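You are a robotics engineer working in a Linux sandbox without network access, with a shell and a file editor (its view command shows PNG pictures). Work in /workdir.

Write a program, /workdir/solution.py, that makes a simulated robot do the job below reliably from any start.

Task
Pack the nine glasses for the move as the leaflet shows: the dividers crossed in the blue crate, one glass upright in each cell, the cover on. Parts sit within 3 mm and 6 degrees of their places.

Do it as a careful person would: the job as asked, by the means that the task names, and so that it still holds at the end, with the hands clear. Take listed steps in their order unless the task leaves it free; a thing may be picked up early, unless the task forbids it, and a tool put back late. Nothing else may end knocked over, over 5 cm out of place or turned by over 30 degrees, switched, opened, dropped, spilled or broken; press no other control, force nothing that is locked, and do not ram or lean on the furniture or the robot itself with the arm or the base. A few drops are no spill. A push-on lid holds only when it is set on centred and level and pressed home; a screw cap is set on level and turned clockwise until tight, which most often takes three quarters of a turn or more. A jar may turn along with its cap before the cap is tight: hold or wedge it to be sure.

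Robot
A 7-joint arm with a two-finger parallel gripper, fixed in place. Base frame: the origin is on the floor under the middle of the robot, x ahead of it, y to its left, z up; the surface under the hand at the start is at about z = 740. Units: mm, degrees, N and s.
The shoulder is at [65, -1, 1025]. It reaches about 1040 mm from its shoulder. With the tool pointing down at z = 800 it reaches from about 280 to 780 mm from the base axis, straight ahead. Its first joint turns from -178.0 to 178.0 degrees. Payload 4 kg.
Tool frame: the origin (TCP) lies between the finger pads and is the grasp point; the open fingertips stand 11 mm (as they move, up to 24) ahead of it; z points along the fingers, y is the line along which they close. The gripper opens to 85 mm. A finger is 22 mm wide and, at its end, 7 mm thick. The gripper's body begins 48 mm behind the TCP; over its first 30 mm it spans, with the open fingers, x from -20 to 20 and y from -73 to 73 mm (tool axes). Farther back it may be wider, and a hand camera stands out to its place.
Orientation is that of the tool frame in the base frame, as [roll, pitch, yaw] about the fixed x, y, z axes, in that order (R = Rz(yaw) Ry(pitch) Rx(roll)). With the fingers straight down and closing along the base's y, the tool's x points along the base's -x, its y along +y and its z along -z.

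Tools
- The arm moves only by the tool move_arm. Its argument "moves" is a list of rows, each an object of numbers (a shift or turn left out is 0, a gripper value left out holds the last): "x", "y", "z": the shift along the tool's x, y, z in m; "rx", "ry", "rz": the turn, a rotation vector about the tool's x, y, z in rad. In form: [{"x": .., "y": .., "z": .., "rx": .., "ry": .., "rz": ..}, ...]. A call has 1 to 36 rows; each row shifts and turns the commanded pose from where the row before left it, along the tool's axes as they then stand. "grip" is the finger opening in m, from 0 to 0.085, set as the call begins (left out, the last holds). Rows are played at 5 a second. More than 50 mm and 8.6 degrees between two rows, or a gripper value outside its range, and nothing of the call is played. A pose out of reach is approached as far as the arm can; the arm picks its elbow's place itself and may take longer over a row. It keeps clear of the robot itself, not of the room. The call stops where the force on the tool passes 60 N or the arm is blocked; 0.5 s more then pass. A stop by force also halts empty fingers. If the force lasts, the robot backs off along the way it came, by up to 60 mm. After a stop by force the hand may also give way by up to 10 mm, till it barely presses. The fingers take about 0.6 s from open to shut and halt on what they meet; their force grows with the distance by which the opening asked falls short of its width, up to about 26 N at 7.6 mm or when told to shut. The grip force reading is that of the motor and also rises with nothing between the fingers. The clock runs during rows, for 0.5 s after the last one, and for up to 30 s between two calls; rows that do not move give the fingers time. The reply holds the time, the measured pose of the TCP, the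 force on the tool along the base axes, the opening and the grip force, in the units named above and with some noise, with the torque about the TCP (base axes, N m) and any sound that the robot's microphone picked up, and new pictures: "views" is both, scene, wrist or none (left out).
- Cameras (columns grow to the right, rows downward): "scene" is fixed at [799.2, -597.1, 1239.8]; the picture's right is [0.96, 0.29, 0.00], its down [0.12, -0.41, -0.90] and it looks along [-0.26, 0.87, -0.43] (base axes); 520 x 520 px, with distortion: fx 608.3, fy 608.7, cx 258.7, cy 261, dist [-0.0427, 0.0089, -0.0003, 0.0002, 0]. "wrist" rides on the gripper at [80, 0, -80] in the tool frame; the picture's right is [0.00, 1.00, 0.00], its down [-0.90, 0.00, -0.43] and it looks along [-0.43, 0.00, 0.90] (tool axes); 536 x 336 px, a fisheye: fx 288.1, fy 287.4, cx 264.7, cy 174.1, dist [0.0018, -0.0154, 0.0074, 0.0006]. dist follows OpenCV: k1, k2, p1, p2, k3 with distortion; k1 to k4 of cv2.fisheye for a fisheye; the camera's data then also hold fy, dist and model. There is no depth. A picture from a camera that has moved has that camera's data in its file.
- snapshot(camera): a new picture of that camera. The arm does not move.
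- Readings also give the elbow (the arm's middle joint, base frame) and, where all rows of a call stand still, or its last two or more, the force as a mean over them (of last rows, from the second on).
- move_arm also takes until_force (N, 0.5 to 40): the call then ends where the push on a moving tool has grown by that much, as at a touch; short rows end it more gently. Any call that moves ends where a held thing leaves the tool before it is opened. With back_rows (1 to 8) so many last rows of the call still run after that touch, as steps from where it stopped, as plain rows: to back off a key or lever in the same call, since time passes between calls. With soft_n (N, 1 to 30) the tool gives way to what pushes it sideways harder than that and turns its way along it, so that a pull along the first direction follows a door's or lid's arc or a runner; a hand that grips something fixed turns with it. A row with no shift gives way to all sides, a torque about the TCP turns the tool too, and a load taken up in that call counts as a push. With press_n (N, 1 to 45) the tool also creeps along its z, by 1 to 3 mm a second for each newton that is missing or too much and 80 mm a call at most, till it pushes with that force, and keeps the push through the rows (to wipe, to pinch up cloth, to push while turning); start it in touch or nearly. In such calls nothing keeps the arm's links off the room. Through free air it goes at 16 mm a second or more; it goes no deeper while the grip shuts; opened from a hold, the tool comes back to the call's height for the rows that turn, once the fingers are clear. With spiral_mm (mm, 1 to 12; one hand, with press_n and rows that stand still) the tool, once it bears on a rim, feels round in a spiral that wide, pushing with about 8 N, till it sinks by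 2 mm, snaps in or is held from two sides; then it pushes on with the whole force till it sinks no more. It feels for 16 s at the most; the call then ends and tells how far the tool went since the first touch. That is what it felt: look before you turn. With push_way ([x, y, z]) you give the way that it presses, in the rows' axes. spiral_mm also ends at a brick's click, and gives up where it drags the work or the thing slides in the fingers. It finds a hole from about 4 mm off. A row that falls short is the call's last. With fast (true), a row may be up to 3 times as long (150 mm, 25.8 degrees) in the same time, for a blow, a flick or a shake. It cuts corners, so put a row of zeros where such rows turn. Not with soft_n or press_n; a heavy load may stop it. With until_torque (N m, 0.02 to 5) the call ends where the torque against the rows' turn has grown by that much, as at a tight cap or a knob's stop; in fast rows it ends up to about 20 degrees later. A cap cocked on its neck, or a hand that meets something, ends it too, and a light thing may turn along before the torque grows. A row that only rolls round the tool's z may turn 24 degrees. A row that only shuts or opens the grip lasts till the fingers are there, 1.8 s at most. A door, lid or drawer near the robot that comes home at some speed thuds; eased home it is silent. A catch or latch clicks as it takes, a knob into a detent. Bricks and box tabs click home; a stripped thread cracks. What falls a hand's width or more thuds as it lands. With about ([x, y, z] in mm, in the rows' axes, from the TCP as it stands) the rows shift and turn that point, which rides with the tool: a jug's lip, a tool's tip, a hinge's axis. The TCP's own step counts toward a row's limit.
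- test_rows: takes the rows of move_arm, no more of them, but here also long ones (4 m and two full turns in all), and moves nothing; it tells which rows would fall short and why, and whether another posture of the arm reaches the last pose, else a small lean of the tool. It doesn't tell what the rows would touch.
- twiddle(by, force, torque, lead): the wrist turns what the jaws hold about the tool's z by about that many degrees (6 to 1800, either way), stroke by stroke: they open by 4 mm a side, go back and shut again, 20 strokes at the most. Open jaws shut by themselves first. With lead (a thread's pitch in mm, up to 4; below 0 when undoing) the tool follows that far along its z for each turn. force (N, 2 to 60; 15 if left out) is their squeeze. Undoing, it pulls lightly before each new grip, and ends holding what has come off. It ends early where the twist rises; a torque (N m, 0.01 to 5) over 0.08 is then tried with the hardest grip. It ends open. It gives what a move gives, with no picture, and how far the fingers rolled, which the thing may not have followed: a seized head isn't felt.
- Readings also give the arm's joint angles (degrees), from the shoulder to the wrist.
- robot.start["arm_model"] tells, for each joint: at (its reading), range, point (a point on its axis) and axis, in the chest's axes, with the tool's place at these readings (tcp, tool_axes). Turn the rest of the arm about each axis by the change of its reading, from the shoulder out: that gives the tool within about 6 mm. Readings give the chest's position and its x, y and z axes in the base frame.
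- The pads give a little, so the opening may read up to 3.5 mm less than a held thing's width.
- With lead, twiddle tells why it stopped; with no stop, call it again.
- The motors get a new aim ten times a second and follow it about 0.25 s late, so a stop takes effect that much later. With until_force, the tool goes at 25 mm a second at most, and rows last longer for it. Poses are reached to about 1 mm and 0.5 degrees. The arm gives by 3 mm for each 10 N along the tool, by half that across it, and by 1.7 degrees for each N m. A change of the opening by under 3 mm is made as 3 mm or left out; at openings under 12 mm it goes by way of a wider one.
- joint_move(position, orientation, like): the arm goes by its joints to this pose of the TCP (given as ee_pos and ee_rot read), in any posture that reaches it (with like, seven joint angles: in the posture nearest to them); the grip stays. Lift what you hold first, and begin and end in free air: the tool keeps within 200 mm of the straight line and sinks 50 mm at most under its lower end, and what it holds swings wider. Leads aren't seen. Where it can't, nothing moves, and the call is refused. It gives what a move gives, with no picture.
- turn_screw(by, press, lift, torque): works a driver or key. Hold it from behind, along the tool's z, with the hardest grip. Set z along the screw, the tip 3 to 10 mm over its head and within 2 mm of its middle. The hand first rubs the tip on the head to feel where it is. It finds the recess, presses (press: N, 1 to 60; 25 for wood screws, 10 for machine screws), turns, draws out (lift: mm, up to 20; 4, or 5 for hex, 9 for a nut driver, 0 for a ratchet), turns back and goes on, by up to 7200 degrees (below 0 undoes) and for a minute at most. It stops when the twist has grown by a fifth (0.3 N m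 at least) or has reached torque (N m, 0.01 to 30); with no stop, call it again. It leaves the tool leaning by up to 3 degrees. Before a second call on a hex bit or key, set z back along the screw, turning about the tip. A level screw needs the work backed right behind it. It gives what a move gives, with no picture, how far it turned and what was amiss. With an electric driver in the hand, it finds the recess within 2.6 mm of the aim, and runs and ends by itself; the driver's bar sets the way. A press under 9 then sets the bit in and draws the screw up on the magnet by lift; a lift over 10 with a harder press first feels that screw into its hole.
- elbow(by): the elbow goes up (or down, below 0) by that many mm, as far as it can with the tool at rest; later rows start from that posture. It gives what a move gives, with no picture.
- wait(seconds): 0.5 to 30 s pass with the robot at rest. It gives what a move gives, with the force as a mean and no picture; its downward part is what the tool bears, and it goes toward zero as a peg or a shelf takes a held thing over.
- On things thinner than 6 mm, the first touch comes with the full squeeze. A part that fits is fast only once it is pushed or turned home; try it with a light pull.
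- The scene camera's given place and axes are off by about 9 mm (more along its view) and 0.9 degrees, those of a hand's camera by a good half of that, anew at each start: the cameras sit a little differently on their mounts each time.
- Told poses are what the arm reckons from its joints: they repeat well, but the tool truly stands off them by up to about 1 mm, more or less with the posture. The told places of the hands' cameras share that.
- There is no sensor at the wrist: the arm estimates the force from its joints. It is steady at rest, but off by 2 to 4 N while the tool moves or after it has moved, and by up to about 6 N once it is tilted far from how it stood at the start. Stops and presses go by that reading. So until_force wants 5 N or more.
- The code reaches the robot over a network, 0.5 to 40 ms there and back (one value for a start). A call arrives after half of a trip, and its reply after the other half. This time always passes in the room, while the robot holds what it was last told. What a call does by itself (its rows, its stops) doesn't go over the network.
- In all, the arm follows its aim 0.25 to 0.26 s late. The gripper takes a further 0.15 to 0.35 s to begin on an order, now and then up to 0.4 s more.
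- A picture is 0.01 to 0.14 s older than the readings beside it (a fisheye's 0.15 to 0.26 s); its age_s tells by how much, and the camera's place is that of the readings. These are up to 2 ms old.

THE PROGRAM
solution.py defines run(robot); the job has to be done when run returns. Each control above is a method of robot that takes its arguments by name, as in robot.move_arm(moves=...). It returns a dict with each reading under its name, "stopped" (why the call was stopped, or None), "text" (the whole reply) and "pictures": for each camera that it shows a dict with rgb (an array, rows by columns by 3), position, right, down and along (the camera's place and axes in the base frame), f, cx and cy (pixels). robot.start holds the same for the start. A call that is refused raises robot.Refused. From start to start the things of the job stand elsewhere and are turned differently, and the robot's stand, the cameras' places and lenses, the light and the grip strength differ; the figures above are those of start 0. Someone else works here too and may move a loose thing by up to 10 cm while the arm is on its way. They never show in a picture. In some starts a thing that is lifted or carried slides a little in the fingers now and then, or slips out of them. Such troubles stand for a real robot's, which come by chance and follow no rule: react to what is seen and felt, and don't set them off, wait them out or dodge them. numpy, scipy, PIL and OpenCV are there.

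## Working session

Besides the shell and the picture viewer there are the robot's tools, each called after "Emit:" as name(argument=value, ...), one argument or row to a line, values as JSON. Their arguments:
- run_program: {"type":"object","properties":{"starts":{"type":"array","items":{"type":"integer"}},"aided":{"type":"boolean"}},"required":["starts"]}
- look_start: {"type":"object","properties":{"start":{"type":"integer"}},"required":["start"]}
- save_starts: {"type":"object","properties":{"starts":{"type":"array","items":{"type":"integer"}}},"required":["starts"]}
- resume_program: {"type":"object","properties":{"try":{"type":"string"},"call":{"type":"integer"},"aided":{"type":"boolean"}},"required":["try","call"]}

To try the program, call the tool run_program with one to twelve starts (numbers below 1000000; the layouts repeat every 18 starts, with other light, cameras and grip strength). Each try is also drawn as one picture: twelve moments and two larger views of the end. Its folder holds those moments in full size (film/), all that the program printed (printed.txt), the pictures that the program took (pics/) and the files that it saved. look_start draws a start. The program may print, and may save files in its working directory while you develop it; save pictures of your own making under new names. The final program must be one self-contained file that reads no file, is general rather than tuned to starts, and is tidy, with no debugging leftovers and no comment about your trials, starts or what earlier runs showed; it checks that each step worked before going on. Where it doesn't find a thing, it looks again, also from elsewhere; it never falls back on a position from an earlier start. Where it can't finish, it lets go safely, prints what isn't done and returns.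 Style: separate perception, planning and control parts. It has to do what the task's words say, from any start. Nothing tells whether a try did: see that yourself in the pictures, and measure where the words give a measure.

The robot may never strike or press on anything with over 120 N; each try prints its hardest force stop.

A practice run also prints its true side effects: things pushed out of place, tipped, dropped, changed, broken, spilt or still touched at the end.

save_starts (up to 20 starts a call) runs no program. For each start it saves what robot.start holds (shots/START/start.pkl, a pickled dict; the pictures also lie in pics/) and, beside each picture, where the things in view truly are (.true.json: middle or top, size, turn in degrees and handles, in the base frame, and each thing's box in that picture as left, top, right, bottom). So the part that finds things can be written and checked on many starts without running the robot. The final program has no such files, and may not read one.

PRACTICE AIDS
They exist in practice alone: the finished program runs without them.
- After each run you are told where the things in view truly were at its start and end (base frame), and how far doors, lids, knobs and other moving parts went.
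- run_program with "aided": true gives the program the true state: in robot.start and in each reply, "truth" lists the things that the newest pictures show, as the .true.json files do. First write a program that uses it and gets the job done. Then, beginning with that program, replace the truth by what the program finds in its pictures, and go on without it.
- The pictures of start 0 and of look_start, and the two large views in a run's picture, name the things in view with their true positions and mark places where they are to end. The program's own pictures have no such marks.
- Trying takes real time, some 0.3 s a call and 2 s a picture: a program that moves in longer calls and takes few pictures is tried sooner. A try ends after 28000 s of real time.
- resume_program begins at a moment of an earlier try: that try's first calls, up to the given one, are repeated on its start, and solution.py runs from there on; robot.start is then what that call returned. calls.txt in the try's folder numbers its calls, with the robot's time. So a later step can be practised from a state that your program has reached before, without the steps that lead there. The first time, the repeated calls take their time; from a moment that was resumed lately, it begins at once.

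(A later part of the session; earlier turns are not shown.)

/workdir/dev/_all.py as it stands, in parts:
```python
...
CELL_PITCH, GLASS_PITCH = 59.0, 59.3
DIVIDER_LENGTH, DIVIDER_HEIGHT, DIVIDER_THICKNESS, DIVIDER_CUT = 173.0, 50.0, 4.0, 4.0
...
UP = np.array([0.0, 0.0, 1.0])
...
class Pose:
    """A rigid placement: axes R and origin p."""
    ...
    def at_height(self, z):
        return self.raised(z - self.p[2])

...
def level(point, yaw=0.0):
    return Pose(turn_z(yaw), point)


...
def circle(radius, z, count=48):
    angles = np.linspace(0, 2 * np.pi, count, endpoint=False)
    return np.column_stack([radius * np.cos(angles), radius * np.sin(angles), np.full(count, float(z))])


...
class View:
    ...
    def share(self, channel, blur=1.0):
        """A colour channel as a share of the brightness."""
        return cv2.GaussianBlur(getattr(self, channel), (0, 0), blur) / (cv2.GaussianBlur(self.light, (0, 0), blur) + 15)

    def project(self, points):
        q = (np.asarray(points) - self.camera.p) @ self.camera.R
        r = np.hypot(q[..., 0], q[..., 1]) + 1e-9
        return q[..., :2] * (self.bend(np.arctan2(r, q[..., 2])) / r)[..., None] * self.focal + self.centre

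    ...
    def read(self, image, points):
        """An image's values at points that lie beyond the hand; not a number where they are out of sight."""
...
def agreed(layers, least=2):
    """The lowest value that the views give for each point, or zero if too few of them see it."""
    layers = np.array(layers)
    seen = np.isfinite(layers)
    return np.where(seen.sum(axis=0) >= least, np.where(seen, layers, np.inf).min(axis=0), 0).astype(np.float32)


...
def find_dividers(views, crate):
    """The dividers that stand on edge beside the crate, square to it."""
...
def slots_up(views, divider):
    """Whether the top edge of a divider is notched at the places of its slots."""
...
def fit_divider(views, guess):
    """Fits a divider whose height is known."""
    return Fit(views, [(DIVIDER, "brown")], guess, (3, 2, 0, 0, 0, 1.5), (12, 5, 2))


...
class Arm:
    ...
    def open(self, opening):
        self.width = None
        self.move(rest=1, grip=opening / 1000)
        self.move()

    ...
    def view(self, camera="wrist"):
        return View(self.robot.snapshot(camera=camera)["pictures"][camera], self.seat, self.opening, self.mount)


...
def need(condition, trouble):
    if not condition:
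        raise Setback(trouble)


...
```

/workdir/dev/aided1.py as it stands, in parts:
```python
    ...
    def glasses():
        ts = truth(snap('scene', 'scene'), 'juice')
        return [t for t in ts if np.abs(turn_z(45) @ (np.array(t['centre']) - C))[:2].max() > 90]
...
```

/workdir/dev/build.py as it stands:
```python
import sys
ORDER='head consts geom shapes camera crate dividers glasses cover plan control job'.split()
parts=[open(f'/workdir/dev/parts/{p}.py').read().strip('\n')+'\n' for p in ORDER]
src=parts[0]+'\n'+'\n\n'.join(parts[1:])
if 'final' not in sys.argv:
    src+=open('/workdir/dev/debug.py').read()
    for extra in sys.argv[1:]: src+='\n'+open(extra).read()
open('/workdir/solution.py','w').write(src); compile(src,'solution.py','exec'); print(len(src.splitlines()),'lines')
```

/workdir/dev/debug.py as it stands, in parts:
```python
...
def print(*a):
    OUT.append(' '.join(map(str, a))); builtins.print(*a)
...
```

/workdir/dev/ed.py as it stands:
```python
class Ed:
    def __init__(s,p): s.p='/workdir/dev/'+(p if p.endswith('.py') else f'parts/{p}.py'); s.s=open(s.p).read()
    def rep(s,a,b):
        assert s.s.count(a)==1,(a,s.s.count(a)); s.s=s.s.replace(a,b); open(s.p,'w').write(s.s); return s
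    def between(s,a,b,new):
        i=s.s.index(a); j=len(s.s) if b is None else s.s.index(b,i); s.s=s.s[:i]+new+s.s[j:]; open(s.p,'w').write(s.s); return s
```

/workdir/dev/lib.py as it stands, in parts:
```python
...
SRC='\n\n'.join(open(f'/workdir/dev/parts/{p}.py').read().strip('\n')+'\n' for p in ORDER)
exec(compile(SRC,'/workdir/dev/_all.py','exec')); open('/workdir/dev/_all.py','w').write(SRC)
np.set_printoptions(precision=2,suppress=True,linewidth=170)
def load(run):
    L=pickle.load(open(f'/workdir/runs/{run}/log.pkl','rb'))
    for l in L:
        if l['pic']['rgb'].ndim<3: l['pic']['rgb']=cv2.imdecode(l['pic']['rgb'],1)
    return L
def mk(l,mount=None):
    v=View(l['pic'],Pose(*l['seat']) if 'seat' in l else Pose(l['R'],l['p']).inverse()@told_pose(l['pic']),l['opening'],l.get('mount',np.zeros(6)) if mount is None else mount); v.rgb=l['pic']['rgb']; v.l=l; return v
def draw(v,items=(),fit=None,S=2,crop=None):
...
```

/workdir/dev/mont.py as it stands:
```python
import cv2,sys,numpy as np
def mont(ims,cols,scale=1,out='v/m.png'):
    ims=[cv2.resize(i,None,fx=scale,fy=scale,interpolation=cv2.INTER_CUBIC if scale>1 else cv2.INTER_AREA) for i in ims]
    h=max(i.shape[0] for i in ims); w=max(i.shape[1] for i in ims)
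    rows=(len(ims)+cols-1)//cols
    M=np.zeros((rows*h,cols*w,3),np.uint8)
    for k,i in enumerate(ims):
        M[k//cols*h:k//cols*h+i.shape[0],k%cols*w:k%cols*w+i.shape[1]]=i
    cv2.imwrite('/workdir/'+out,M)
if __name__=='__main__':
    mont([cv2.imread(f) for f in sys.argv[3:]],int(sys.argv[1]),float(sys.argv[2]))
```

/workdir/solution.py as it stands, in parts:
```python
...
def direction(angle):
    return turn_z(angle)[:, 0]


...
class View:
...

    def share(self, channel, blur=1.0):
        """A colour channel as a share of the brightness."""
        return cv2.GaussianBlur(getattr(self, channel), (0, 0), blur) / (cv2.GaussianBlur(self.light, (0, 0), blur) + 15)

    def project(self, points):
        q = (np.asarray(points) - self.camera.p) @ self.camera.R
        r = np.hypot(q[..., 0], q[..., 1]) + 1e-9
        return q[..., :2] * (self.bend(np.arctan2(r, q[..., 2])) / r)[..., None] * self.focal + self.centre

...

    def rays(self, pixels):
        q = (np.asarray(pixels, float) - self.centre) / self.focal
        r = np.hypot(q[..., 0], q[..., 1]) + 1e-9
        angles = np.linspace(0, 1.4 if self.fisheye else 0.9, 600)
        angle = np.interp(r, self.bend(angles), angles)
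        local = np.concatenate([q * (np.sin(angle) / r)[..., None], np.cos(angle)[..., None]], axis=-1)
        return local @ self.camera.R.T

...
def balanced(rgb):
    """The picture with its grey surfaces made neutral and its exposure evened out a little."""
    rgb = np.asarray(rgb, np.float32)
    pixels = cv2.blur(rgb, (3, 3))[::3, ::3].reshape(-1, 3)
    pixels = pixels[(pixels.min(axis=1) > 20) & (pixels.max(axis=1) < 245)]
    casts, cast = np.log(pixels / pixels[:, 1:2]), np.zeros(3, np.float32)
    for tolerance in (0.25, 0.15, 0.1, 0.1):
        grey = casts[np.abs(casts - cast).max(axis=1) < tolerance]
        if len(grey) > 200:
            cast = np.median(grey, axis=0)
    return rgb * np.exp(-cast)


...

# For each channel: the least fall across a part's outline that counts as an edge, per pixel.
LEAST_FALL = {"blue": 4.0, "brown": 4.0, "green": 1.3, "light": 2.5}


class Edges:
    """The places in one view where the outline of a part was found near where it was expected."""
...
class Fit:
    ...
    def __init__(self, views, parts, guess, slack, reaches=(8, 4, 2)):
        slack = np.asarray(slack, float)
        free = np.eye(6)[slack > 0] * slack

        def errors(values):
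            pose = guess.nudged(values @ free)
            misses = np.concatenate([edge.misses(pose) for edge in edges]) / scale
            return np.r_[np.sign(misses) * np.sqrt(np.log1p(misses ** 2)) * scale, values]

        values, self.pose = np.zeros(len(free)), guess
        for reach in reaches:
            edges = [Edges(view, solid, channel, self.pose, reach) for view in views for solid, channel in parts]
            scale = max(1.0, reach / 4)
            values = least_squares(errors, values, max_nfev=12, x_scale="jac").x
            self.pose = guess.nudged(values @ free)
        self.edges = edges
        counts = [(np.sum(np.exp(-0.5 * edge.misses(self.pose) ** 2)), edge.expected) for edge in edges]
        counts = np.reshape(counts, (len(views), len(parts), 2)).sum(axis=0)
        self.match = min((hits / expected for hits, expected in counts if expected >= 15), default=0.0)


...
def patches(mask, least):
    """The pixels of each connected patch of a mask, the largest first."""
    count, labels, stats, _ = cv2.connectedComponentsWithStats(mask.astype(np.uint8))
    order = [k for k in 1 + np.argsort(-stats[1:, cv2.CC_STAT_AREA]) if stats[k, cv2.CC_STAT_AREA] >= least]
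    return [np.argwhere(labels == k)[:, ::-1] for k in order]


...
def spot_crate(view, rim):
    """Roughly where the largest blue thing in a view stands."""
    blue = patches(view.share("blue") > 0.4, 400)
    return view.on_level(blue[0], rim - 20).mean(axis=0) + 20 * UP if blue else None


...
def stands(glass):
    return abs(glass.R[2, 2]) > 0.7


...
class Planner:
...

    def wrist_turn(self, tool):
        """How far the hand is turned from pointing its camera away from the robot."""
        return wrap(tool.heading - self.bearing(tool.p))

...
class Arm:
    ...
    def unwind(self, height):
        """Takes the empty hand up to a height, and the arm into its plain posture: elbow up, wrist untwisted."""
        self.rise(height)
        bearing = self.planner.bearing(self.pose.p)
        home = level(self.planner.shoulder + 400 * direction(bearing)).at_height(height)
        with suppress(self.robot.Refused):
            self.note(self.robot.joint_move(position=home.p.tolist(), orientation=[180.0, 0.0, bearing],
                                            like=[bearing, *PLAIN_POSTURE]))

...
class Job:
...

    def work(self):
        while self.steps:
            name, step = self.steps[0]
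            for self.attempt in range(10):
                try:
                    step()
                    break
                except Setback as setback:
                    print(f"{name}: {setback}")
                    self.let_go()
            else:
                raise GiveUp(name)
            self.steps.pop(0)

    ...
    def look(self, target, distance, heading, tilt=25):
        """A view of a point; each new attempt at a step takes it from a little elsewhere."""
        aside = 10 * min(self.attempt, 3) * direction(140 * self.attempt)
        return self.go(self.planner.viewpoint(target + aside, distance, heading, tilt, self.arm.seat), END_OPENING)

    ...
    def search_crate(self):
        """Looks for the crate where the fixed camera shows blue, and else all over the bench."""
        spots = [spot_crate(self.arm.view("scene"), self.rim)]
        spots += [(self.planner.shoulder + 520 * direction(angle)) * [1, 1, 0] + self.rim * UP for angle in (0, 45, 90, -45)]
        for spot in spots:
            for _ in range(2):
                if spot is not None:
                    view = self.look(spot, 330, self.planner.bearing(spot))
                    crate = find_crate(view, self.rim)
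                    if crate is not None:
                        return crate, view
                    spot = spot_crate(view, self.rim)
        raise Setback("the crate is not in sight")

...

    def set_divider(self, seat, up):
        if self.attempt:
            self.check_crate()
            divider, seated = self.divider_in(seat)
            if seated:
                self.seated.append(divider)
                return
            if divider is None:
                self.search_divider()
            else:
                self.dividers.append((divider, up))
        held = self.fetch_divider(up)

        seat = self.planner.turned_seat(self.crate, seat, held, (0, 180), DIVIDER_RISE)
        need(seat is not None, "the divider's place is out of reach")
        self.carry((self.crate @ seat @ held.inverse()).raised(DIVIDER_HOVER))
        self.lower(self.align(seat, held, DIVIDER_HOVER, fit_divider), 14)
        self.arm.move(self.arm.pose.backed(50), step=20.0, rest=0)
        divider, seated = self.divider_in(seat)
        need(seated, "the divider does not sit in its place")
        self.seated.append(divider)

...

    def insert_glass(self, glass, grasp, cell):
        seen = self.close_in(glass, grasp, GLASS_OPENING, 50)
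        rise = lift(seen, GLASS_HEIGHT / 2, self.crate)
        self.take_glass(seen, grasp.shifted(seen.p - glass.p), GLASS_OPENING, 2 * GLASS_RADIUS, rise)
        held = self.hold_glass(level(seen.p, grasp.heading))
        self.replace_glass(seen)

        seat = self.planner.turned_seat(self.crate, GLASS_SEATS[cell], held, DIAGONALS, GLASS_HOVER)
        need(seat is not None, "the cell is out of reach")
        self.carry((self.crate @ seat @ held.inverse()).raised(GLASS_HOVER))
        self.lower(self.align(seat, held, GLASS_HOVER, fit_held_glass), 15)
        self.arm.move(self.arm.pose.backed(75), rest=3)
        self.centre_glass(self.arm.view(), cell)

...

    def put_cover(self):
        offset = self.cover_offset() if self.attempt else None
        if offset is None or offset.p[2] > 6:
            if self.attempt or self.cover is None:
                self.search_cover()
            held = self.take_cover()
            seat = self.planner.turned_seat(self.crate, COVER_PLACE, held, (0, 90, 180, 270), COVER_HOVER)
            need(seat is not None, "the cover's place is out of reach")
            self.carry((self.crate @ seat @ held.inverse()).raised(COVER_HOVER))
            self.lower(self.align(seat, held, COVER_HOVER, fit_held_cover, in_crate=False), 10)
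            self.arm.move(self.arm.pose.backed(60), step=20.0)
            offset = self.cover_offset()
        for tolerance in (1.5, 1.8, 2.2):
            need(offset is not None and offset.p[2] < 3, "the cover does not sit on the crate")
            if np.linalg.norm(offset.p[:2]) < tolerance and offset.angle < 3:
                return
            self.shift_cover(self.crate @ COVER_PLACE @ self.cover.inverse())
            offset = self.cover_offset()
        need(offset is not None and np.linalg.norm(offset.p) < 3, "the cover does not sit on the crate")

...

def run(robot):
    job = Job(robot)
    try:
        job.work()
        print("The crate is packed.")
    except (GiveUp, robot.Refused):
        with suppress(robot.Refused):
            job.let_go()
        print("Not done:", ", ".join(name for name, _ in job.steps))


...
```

```bash
cd /workdir/dev; grep -h "CELL" ../runs/026_start77/out.txt | grep -v "views 2"; echo;  grep -h "CELL" ../runs/026_start56/out.txt | grep -v "views 2"
cat > slots.py <<'E'
from lib import *
def ratio(views, divider):
    along = np.arange(-75.0, 75.1, 0.5)
    points = divider(np.outer(along, [1, 0, 0]) + (DIVIDER_HEIGHT / 2 - 8 * abs(divider.R[2, 1])) * UP)
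    edge = agreed([view.read(view.brown, points) for view in views], least=1)
    dips = [edge[np.abs(along - slot) < 6].min() for slot in (-CELL_PITCH / 2, CELL_PITCH / 2)]
    return np.array(dips)/np.median(edge),edge
D=[]
for f in sorted(glob.glob('/workdir/runs/0[12]*_*/log.pkl')):
    run=f.split('/')[-2]
    if run[:3] not in ('010','012','016','022','026'): continue
    L=pickle.load(open(f,'rb'))
    for i,l in enumerate(L):
        if l['tag'].endswith('grip_divider/approach_divider/go') or l['tag'].endswith('grip_divider/go') or l['tag'].endswith('take_divider/go'):
            l['pic']['rgb']=cv2.imdecode(l['pic']['rgb'],1); v=mk(l); T=[t for t in l['truth'] if 'divider' in t['name']]
            t=min(T,key=lambda t:np.linalg.norm(t['centre']-v.tool([0,0,110])))
            if 5<t['tilt']<175: continue
            g=level(t['centre'],t['yaw']).at_height(l['crate'][1][2]-804.4+t['centre'][2]); s=fit_divider([v],g)
            r,e=ratio([v],s.pose); D.append((run,i,t['tilt'],r,l,s.pose.R,s.pose.p))
pickle.dump(D,open('slots.pkl','wb'))
for tilt in (0,180):
    a=[d for d in D if abs(d[2]-tilt)<10]; a.sort(key=lambda d:d[3].mean()); print(tilt,len(a))
    for d in a[:4]+a[-10:]: print('  ',d[:4])
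E
python slots.py
```

```text
      CELL 0 views 1 seen [-1.  -0.1] 1.0 true [-1.   0.1] 1.0
      CELL 0 views 0 seen [-0.3 -0.4] 0.5 true [-1.1  0.1] 1.1
      CELL 0 views 1 seen [-0.3  0.3] 0.4 true [-0.1  1.1] 1.1
      CELL 1 views 1 seen [1.6 1.5] 2.2 true [2.  2.1] 2.9
      CELL 1 views 1 seen [1.6 1.5] 2.2 true [2.  2.1] 2.9
      CELL 1 views 0 seen [1.8 2.7] 3.3 true [2.  4.1] 4.6
      CELL 1 views 1 seen [0.1 0.6] 0.7 true [0.1 1. ] 1.1
      CELL 2 views 1 seen [ 0.5 -0.6] 0.8 true [ 1.1 -0. ] 1.1
      CELL 2 views 1 seen [ 0.5 -0.6] 0.8 true [ 1.1 -0. ] 1.1
      CELL 3 views 1 seen [0.3 0.9] 0.9 true [-0.1  1.1] 1.1
      CELL 3 views 0 seen [0.6 0.3] 0.7 true [-0.1  1.1] 1.1
      CELL 3 views 1 seen [-0.   1.1] 1.1 true [-0.1  2.1] 2.1
      CELL 4 views 1 seen [-0.2  0.7] 0.7 true [0. 1.] 1.0
      CELL 4 views 0 seen [-0.4  0.6] 0.7 true [0. 1.] 1.0
      CELL 4 views 1 seen [0.6 0.1] 0.6 true [1. 1.] 1.4
      CELL 5 views 1 seen [ 1.1 -0.3] 1.2 true [ 1.1 -0.1] 1.1
      CELL 5 views 1 seen [ 1.1 -0.2] 1.2 true [ 1.1 -0.1] 1.1
      CELL 6 views 1 seen [-1.   0.7] 1.2 true [-1.1  1.1] 1.5
      CELL 6 views 1 seen [-1.   0.7] 1.2 true [-1.1  1.1] 1.6
      CELL 7 views 1 seen [1.1 0.7] 1.3 true [0.8 1. ] 1.3
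      CELL 7 views 0 seen [0.8 0.6] 1.0 true [0.8 1. ] 1.3
      CELL 7 views 1 seen [-0.1 -0.5] 0.5 true [-0.2  0. ] 0.2
      CELL 8 views 1 seen [0.4 0.5] 0.7 true [1.  0.9] 1.3
      CELL 8 views 0 seen [0.6 0.7] 0.9 true [1.  0.9] 1.3
      CELL 8 views 1 seen [-0.4 -0.4] 0.6 true [-0.  -0.1] 0.1

      CELL 0 views 1 seen [0.6 0.2] 0.6 true [0.2 0.1] 0.2
      CELL 0 views 0 seen [1. 1.] 1.4 true [0.2 0.1] 0.2
      CELL 0 views 1 seen [ 0.  -0.2] 0.2 true [-0.8  0.1] 0.8
      CELL 1 views 1 seen [1.4 0.3] 1.4 true [ 1.2 -0. ] 1.2
      CELL 1 views 1 seen [1.4 0.3] 1.4 true [ 1.2 -0. ] 1.2
      CELL 2 views 1 seen [1.2 0.2] 1.3 true [ 1.1 -0.2] 1.2
      CELL 2 views 1 seen [1.2 0.2] 1.3 true [ 1.1 -0.2] 1.2
      CELL 3 views 1 seen [-1.8 -0.2] 1.8 true [-2.   0.2] 2.0
      CELL 3 views 0 seen [-1.8 -1.2] 2.1 true [-2.  -0.8] 2.2
      CELL 3 views 1 seen [-0.8 -0.4] 0.9 true [-1.   0.2] 1.0
      CELL 4 views 1 seen [-0.4 -0. ] 0.4 true [-1.  0.] 1.0
      CELL 4 views 0 seen [-0.3 -0.2] 0.4 true [-1.  0.] 1.0
      CELL 4 views 1 seen [-0.   0.3] 0.3 true [0. 0.] 0.0
      CELL 5 views 1 seen [ 2.3 -0.7] 2.4 true [ 2.  -1.1] 2.3
      CELL 5 views 1 seen [ 2.3 -0.7] 2.4 true [ 2.  -1.1] 2.3
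      CELL 5 views 0 seen [2.4 0.2] 2.4 true [ 1.9 -0.2] 1.9
      CELL 5 views 1 seen [ 0.5 -0.6] 0.8 true [-0.1 -1.2] 1.2
      CELL 6 views 1 seen [0.9 0.2] 0.9 true [0.9 0.2] 0.9
      CELL 6 views 1 seen [0.9 0.2] 0.9 true [0.9 0.2] 0.9
      CELL 7 views 1 seen [1.5 0. ] 1.5 true [0.7 0.1] 0.8
      CELL 7 views 0 seen [ 1.2 -0.1] 1.2 true [0.8 0.1] 0.8
      CELL 7 views 1 seen [0.  0.3] 0.3 true [-0.3  0.1] 0.3
      CELL 8 views 1 seen [1.9 0.6] 2.0 true [1.8 0.9] 2.0
      CELL 8 views 0 seen [2.3 0.6] 2.4 true [1.8 0.9] 2.0
      CELL 8 views 1 seen [-0.8 -0.2] 0.9 true [-1.3 -0.1] 1.3
0 52
   ('026_start77', 17, 0, array([0.39, 0.37], dtype=float32))
   ('016_start47', 34, 0, array([0.47, 0.37], dtype=float32))
   ('016_start51', 17, 0, array([0.44, 0.41], dtype=float32))
   ('022_start63', 17, 0, array([0.45, 0.41], dtype=float32))
   ('016_start47', 30, 0, array([0.56, 0.55], dtype=float32))
   ('022_start57', 17, 0, array([0.63, 0.49], dtype=float32))
   ('026_start62', 24, 0, array([0.72, 0.46], dtype=float32))
   ('026_start62', 49, 0, array([0.68, 0.5 ], dtype=float32))
   ('022_start62', 17, 0, array([0.72, 0.52], dtype=float32))
   ('022_start62', 21, 0, array([0.72, 0.55], dtype=float32))
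   ('026_start62', 35, 0, array([0.74, 0.6 ], dtype=float32))
   ('026_start62', 17, 0, array([0.8 , 0.54], dtype=float32))
   ('026_start62', 28, 0, array([0.75, 0.64], dtype=float32))
   ('026_start62', 42, 0, array([0.81, 0.6 ], dtype=float32))
180 56
   ('016_start49', 100, 180, array([0.  , 0.97], dtype=float32))
   ('016_start49', 114, 180, array([0.  , 0.99], dtype=float32))
   ('016_start49', 93, 180, array([0.  , 0.99], dtype=float32))
   ('016_start49', 86, 180, array([0.  , 1.01], dtype=float32))
   ('022_start55', 25, 180, array([0.99, 1.01], dtype=float32))
   ('022_start58', 25, 180, array([0.97, 1.02], dtype=float32))
   ('026_start56', 25, 180, array([0.98, 1.02], dtype=float32))
   ('022_start60', 25, 180, array([0.99, 1.02], dtype=float32))
   ('022_start54', 25, 180, array([0.98, 1.03], dtype=float32))
   ('016_start46', 25, 180, array([0.98, 1.04], dtype=float32))
   ('016_start43', 29, 180, array([1.  , 1.02], dtype=float32))
   ('022_start58', 29, 180, array([0.96, 1.05], dtype=float32))
   ('026_start62', 53, 180, array([0.91, 1.11], dtype=float32))
   ('026_start84', 36, 180, array([0.99, 1.06], dtype=float32))
```

```bash
cd /workdir/dev; cat > t.py <<'E'
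from lib import *
D=pickle.load(open('slots.pkl','rb'))
a=sorted([d for d in D if d[2]>170],key=lambda d:d[3].mean()); print([ (d[0],d[1],d[3].round(2).tolist()) for d in a[:14]])
ims=[]
for key in (('026_start62',17),('026_start62',42),('026_start62',53),('016_start49',100)):
    d=[d for d in D if d[:2]==key][0]; v=mk(d[4]); P=Pose(d[5],d[6]); q=v.project(P([0,0,25])).astype(int)
    im=draw(v,[],None,3)
    for s in (-29.5,29.5):
        c=v.project(P([s,8,25])); cv2.circle(im,tuple(((c+.5)*3).astype(int).tolist()),3,(0,255,255),-1)
    ims.append(im[:,max(q[0]-60,0)*3:max(q[0]-60,0)*3+360])
mont(ims,4,1)
E
python t.py
```

```text
[('016_start49', 100, [0.0, 0.9700000286102295]), ('016_start49', 114, [0.0, 0.9900000095367432]), ('016_start49', 93, [0.0, 0.9900000095367432]), ('016_start49', 86, [0.0, 1.0099999904632568]), ('016_start49', 58, [0.0, 1.0099999904632568]), ('016_start49', 79, [0.0, 1.0399999618530273]), ('016_start49', 72, [0.0, 1.0399999618530273]), ('016_start49', 51, [0.0, 1.0499999523162842]), ('016_start49', 107, [0.0, 1.0499999523162842]), ('016_start49', 65, [0.0, 1.090000033378601]), ('022_start63', 25, [0.9100000262260437, 0.949999988079071]), ('022_start54', 29, [0.9300000071525574, 0.9300000071525574]), ('016_start49', 47, [0.8999999761581421, 1.0]), ('026_start62', 57, [0.8299999833106995, 1.0800000429153442])]
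```

View /workdir/v/m.png

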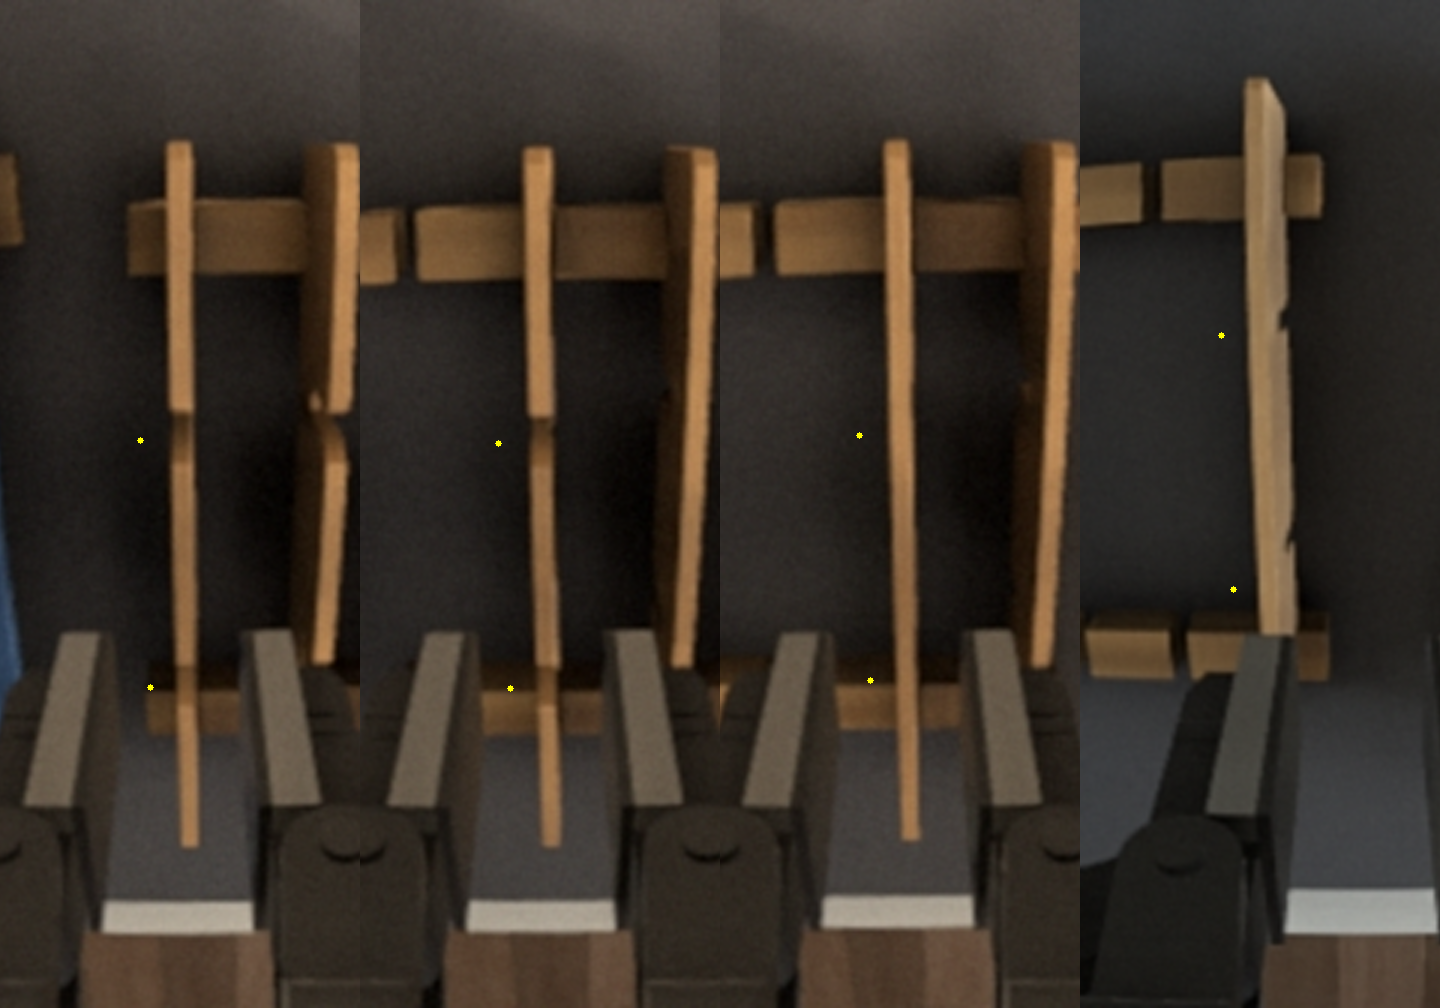

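```bash
cd /workdir/dev; cat > slots2.py <<'E'
from lib import *
def ratio(views, divider):
    along = np.arange(-75.0, 75.1, 0.5)
    points = divider(np.outer(along, [1, 0, 0]) + (DIVIDER_HEIGHT / 2 - 8 * abs(divider.R[2, 1])) * UP)
    edge = agreed([view.read(view.brown, points) for view in views], least=1)
    dips = [edge[np.abs(along - slot) < 6].min() for slot in (-CELL_PITCH / 2, CELL_PITCH / 2)]
    return np.array(dips)/np.median(edge)
R={0:[],180:[]}
for f in sorted(glob.glob('/workdir/runs/0[12]*_*/log.pkl')):
    run=f.split('/')[-2]
    if run[:3] not in ('010','012','016','022','025','026'): continue
    L=pickle.load(open(f,'rb')); m=L[-1]['mount']
    ls=[l for l in L if l['tag'].startswith('locate_crate/look_down')][:2]+[l for l in L if 'search_crate/look' in l['tag']][-1:]
    for l in ls: l['pic']['rgb']=cv2.imdecode(l['pic']['rgb'],1)
    V=[mk(l,m) for l in ls]; crate=Pose(*[l for l in L if l['tag'].startswith('locate_crate')][-1]['crate']); T=[t for t in ls[0]['truth'] if 'divider' in t['name']]
    ds=find_dividers(V,crate)
    if len(ds)!=4: print(run,len(ds))
    for d in ds:
        t=min(T,key=lambda t:np.linalg.norm(t['centre']-d.p)); R[180*(t['tilt']>90)].append((float(ratio(V,d).mean().round(2)),run))
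for k in R: print(k,len(R[k]),sorted(R[k])[:5],sorted(R[k])[-5:])
E
python slots2.py
```

```text
0 90 [(-0.03999999910593033, '010_start13'), (-0.029999999329447746, '010_start17'), (-0.029999999329447746, '010_start20'), (-0.029999999329447746, '016_start39'), (-0.019999999552965164, '010_start18')] [(0.18000000715255737, '022_start60'), (0.18000000715255737, '026_start77'), (0.3100000023841858, '025_start77'), (0.3100000023841858, '025_start77'), (0.3199999928474426, '026_start77')]
180 90 [(0.7900000214576721, '010_start20'), (0.800000011920929, '026_start77'), (0.8199999928474426, '022_start58'), (0.8399999737739563, '010_start18'), (0.8500000238418579, '025_start77')] [(1.0, '016_start41'), (1.0, '016_start43'), (1.0099999904632568, '012_start36'), (1.0199999809265137, '016_start46'), (1.0199999809265137, '016_start51')]
```

```bash
cd /workdir/dev; python - <<'E'
from ed import Ed
e=Ed('dividers')
e.rep('''def slots_up(views, divider):
    """Whether the top edge of a divider is notched at the places of its slots."""''','''def slots_up(views, divider, dimmed=0.62):
    """Whether the top edge of a divider is notched: at the places of its slots, its brown is dimmed to this share."""''')
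e.rep("np.mean(dips) < 0.65 * np.median(edge)","np.mean(dips) < dimmed * np.median(edge)")
e=Ed('job')
e.rep('''        need(slots_up([view], seen) == up, "the divider's slots point the wrong way")
''','''        if not self.attempt:
            need(slots_up([view], seen, 0.83) == up, "the divider's slots do not point as they did")
''')
e.rep('''0.25, "the glass is not between the fingers")
        need(np.linalg''','''0.2, "the glass is not between the fingers")
        need(np.linalg''')
e.rep('''guess), 0.25, "the glass is not between the fingers")''','''guess), 0.18, "the glass is not between the fingers")''')
E
grep -h "is not between" ../runs/026_*/out.txt | awk '{print $2}' | sort | head -12 | xargs;  grep -h "part does not sit" ../runs/026_*/out.txt | awk '{print $2}' | sort | head -12 | xargs; grep -h -B12 "^glass 7" ../runs/026_start56/out.txt | cut -c1-220
```

```text
0.50 0.52 0.56 0.56 0.57 0.57 0.58 0.58 0.59 0.60 0.60 0.61
    call 343 t=493.1 pack_glass/fill_cell/advance_glass/insert_glass/forced/centre_glass/shift_glass/lower p=[550.2, 160.7, 833.6] F=[3.7, 1.4, 0.0] op=49.3 stop=stopped in row 4: the force on the tool changed by as much
    #74 call 348 pack_glass/fill_cell/advance_glass/insert_glass/forced/centre_glass/shift_glass 
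      fit 0.98 [no glass stands in the] in crate [60.1 -0.  -8.6] up [0. 0.] - truth [-1.5 -0.1 -0.5] tilt 0
      CELL 5 views 1 seen [ 0.5 -0.6] 0.8 true [-0.1 -1.2] 1.2
    #75 call 350 pack_glass/fill_cell/advance_glass/bring_over/close_in/go JOINTS [53.6, 58.0, -47.9, 68.1, 41.8, 70.8, 116.4] model [  0.1  61.8 142.2]
      fit 0.58 [the glass has moved] in crate [-467.1   57.2  -40.3] up [57.3  0. ] - truth [-1.1 -0.  -0.2] tilt 89
    call 355 t=511.3 pack_glass/fill_cell/advance_glass/bring_over/take_glass/surround p=[216.1, 573.2, 772.7] F=[2.8, 1.6, 1.2] op=85.0 stop=None 
    #76 call 356 pack_glass/fill_cell/advance_glass/bring_over/take_glass JOINTS [54.3, 63.1, -45.1, 71.1, 44.9, 63.3, 114.5] model [  0.   53.2 142.5]
      fit 0.44 [the glass is not betwe] in crate [-466.1   56.9  -40.3] up [57.3  0. ] - truth [-0.7 -0.9 -0.2] tilt 89
    call 361 t=524.0 pack_glass/fill_cell/advance_glass/bring_over/lower p=[322.2, 387.6, 785.6] F=[1.1, -1.3, -0.1] op=77.7 stop=stopped in row 7: the force on the tool changed by as much a 
    #77 call 368 pack_glass/fill_cell/advance_glass/stand_up/close_in/go JOINTS [-8.5, 67.4, -56.2, 94.3, 5.7, 50.4, 101.4] model [ 48.3  66.5 146.5]
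      fit 0.17 [the glass has moved] in crate [-262.6    1.2  -40.4] up [57.3  0.2] - truth [ 10.4  14.1 -12.3] tilt 89
glass 7: the glass has moved
```

```bash
cd /workdir/dev; awk 'length>120{print FILENAME":"FNR": "$0}' parts/*.py; python build.py final; python - <<'E'
import ast,re,collections
src=open('/workdir/solution.py').read(); t=ast.parse(src)
names=collections.Counter(re.findall(r'[A-Za-z_]\w*',src))
for n in ast.walk(t):
    if isinstance(n,(ast.FunctionDef,ast.ClassDef)) and names[n.name]<2: print('unused def',n.name)
    if isinstance(n,ast.Name) and isinstance(n.ctx,ast.Store) and names[n.id]<2: print('unused',n.id)
    if isinstance(n,ast.Attribute) and isinstance(n.ctx,ast.Store) and len(re.findall(r'\.'+n.attr+r'\b',src))<2: print('unused attr',n.attr)
for f in ast.walk(t):
    if isinstance(f,ast.FunctionDef):
        used={n.id for n in ast.walk(f) if isinstance(n,ast.Name) and isinstance(n.ctx,ast.Load)}
        for a in f.args.args:
            if a.arg not in used and a.arg!='self': print('unused arg',f.name,a.arg)
        for n in ast.walk(f):
            if isinstance(n,ast.Name) and isinstance(n.ctx,ast.Store) and n.id not in used and n.id!='_': print('unused local',f.name,n.id)
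print([f.name for f in ast.walk(t) if isinstance(f,ast.FunctionDef) and not ast.get_docstring(f) and f.end_lineno-f.lineno>5])
E
```

```text
parts/camera.py:33:         return cv2.GaussianBlur(getattr(self, channel), (0, 0), blur) / (cv2.GaussianBlur(self.light, (0, 0), blur) + 15)
parts/consts.py:31: DIVIDER_OPENING, FLAT_OPENING, SCOOP_OPENING, GLASS_OPENING, END_OPENING, KNOB_OPENING = 18.0, 58.0, 66.0, 66.0, 85.0, 62.0
parts/job.py:93:         spots += [(self.planner.shoulder + 520 * direction(angle)) * [1, 1, 0] + self.rim * UP for angle in (0, 45, 90, -45)]
parts/job.py:480:         """Looks across the crate from two corners; tells how the cover sits off its place, or None if it is not there."""
parts/plan.py:59:         drop = np.arccos(np.clip((length ** 2 + self.forearm ** 2 - self.upper_arm ** 2) / (2 * length * self.forearm), -1, 1))
parts/plan.py:126:         """For a divider that leans low on another: a way for the shut fingers that pushes its foot nearer to that one."""
parts/plan.py:138:         """For a divider that overhangs the cover: a grasp with a finger under it, and the poses of both once it stands."""
1616 lines
unused def __matmul__
unused def __call__
unused attr green
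unused attr blue
unused attr edges
unused local patches count
['run', '__init__', '__init__', 'rays', '__init__', '__init__', '__init__', 'work', 'set_divider', 'pack_glass', 'insert_glass', 'put_cover']
```

```bash
cd /workdir/dev; cat > parts/consts.py <<'E'
# --------------------------------------------------------------------------------------
# Sizes (mm) and settings
# --------------------------------------------------------------------------------------

# The kit. The crate's frame has its origin in the middle of the rim and its x axis towards the rack of dividers.
TABLE_GUESS, BOARD_THICKNESS = 740.0, 12.0
RIM_HEIGHT, RIM_HALF, BASE_HALF = 52.4, 90.85, 93.0
LEDGE_DEPTH, LEDGE_HALF, FLOOR_DEPTH = 20.7, 99.75, 47.4
CELL_PITCH, GLASS_PITCH = 59.0, 59.3
DIVIDER_LENGTH, DIVIDER_HEIGHT, DIVIDER_THICKNESS, DIVIDER_CUT = 173.0, 50.0, 4.0, 4.0
GLASS_RADIUS, GLASS_FOOT, GLASS_HEIGHT = 24.9, 23.2, 77.5
COVER_HALF, COVER_HEIGHT, COVER_SEAT = 96.6, 56.0, 37.6
KNOB_RADIUS, KNOB_STEM, KNOB_HEIGHT = 18.45, 15.2, 28.0

# In the crate's frame: the room for the hand, the stage on which lying glasses are stood up,
# and the height over the rim that clears everything on the bench.
BENCH_LOW, BENCH_HIGH = np.array([-575.0, -600.0]), np.array([700.0, 280.0])
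STAGE_MIDDLE, STAGE_HALF = np.array([-260.0, 0.0]), np.array([60.0, 100.0])
CLEAR_HEIGHT = 44.0

# How far the parts are lifted, and how far over their seats they are lined up.
DIVIDER_RISE, DIVIDER_HOVER = CLEAR_HEIGHT + RIM_HEIGHT, DIVIDER_HEIGHT + 10
GLASS_HOVER = CLEAR_HEIGHT + FLOOR_DEPTH
COVER_HOVER = CLEAR_HEIGHT + COVER_HEIGHT - COVER_SEAT

# The arm's plain posture (its joints from the second on), and how far over the rim the hand then stands.
PLAIN_POSTURE, HOME_HEIGHT = (15.0, 0.0, 95.0, 0.0, 70.0, 0.0), 200.0

# The leans of the fingers that a grasp may have, and the turns at which they fit between packed glasses.
TILTS, DIAGONALS = (0, 6, 12, 18), (45, 135, 225, 315)

# Finger openings for going round a divider (standing, flat, overhanging), a glass (across, by its ends) and the knob.
DIVIDER_OPENING, FLAT_OPENING, SCOOP_OPENING = 18.0, 58.0, 66.0
GLASS_OPENING, END_OPENING = 66.0, 85.0
KNOB_OPENING = 62.0

# How far a fallen divider is laid over the cover's edge, so that a finger can get under it.
OVERHANG = 19.0

# With the hand's camera calibrated on the crate, a part looks this much lower than the hand finds it.
LOOKS_LOWER = 1.4

# For each colour channel: the least fall across a part's outline that counts as an edge, per pixel.
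LEAST_FALL = {"blue": 4.0, "brown": 4.0, "green": 1.3, "light": 2.5}

# Views of the crate for calibration (turn, distance, tilt, offset to the side), and spots round it to look down on.
CALIBRATION_VIEWS = [(120, 200, 25, 0), (60, 200, 0, 0), (0, 260, 25, 90), (0, 260, 25, -90), (-60, 200, 0, 0),
                     (-120, 200, 25, 0)]
RACK_SPOTS = [(130, -45), (250, -45)]
BENCH_SPOTS = [(260, -90), (200, 90), (0, -110), (-200, 90), (-260, -110), (-420, 90), (-460, -100)]
E
python - <<'E'
from ed import Ed
e=Ed('camera')
e.rep('''# For each channel: the least fall across a part's outline that counts as an edge, per pixel.
LEAST_FALL = {"blue": 4.0, "brown": 4.0, "green": 1.3, "light": 2.5}


''','')
e.rep('''    def share(self, channel, blur=1.0):
        """A colour channel as a share of the brightness."""
        return cv2.GaussianBlur(getattr(self, channel), (0, 0), blur) / (cv2.GaussianBlur(self.light, (0, 0), blur) + 15)
''','''    def share(self, channel):
        """A colour channel as a share of the brightness."""
        colour, light = (cv2.GaussianBlur(image, (0, 0), 1.0) for image in (getattr(self, channel), self.light))
        return colour / (light + 15)
''')
e.rep("        self.edges = edges\n","")
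e.rep('"""The picture with its grey surfaces made neutral and its exposure evened out a little."""','"""The picture with its grey surfaces made neutral."""')
e.rep('''    def project(self, points):
''','''    def project(self, points):
        """The pixels at which points show."""
''')
e.rep('''    def rays(self, pixels):
''','''    def rays(self, pixels):
        """The directions, in the base frame, in which pixels look."""
''')
e=Ed('crate'); e.rep("count, labels, stats, _ =","_, labels, stats, _ =")
e=Ed('plan')
e.rep('''        drop = np.arccos(np.clip((length ** 2 + self.forearm ** 2 - self.upper_arm ** 2) / (2 * length * self.forearm), -1, 1))
''','''        cosine = (length ** 2 + self.forearm ** 2 - self.upper_arm ** 2) / (2 * length * self.forearm)
        drop = np.arccos(np.clip(cosine, -1, 1))
''')
e.rep("For a divider that leans low on another: a way for the shut fingers that pushes its foot nearer to that one.","For a divider that leans low on another: a way for the shut fingers that pushes its foot nearer.")
e.rep("For a divider that overhangs the cover: a grasp with a finger under it, and the poses of both once it stands.","For a divider that overhangs the cover: a grasp with a finger under it, and both poses once it stands.")
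e=Ed('job')
e.rep('''        spots = [spot_crate(self.arm.view("scene"), self.rim)]
        spots += [(self.planner.shoulder + 520 * direction(angle)) * [1, 1, 0] + self.rim * UP for angle in (0, 45, 90, -45)]
''','''        spots = [spot_crate(self.arm.view("scene"), self.rim)]
        spots += [self.planner.ahead(bearing, 520, self.rim) for bearing in (0, 45, 90, -45)]
''')
e.rep("Looks across the crate from two corners; tells how the cover sits off its place, or None if it is not there.","Looks across the crate from two corners; tells how the cover sits off its place, if it is there.")
e.rep('''    def work(self):
''','''    def work(self):
        """Takes the steps in their order; one that meets a setback is tried again, with a fresh look."""
''')
e.rep('''    def set_divider(self, seat, up):
''','''    def set_divider(self, seat, up):
        """Puts a divider into its place in the crate, unless one already sits there."""
''')
e.rep('''    def insert_glass(self, glass, grasp, cell):
''','''    def insert_glass(self, glass, grasp, cell):
        """Takes a standing glass from the bench and sets it into a cell."""
''')
e.rep('''    def put_cover(self):
''','''    def put_cover(self):
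        """Sets the cover on the crate, checks how it sits and sets it right if it is off."""
''')
e.rep('''def run(robot):
''','''def run(robot):
    """Packs the crate; where that cannot be finished, lets go and tells what is left."""
''')
e=Ed('plan')
e.rep('''    def wrist_turn(self, tool):''','''    def ahead(self, bearing, distance, height):
        """The point at this height that lies in this direction and at this distance from the arm's first joint."""
        return level(self.shoulder + distance * direction(bearing)).at_height(height).p

    def wrist_turn(self, tool):''')
e=Ed('control')
e.rep('''        home = level(self.planner.shoulder + 400 * direction(bearing)).at_height(height)
''','''        home = self.planner.ahead(bearing, 400, height)
''')
e.rep("position=home.p.tolist()","position=home.tolist()")
s=open('lib.py').read()
s=s.replace("exec(compile(SRC","SRC=SRC.replace('        counts = [(np.sum(np.exp','        self.edges = edges\\n        counts = [(np.sum(np.exp')\nexec(compile(SRC")
open('lib.py','w').write(s)
s=open('build.py').read()
s=s.replace("src=parts[0]+'\\n'+'\\n\\n'.join(parts[1:])","src='\\n\\n'.join(parts)")
open('build.py','w').write(s)
E
awk 'length>120{print FILENAME":"FNR": "$0}' parts/*.py; python build.py final; python -c "from lib import *; print('ok')"; sed -n 1,20p ../solution.py
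```

```text
1633 lines
ok
"""Packs nine glasses into a crate: two pairs of crossed dividers, one glass to each cell, then the cover."""

from contextlib import suppress
from functools import partial
from itertools import product

import cv2
import numpy as np
from scipy import ndimage
from scipy.optimize import differential_evolution, least_squares
from scipy.spatial.transform import Rotation


# --------------------------------------------------------------------------------------
# Sizes (mm) and settings
# --------------------------------------------------------------------------------------

# The kit. The crate's frame has its origin in the middle of the rim and its x axis towards the rack of dividers.
TABLE_GUESS, BOARD_THICKNESS = 740.0, 12.0
RIM_HEIGHT, RIM_HALF, BASE_HALF = 52.4, 90.85, 93.0
```

```bash
cd /workdir/dev; python build.py
```

```text
1712 lines
```

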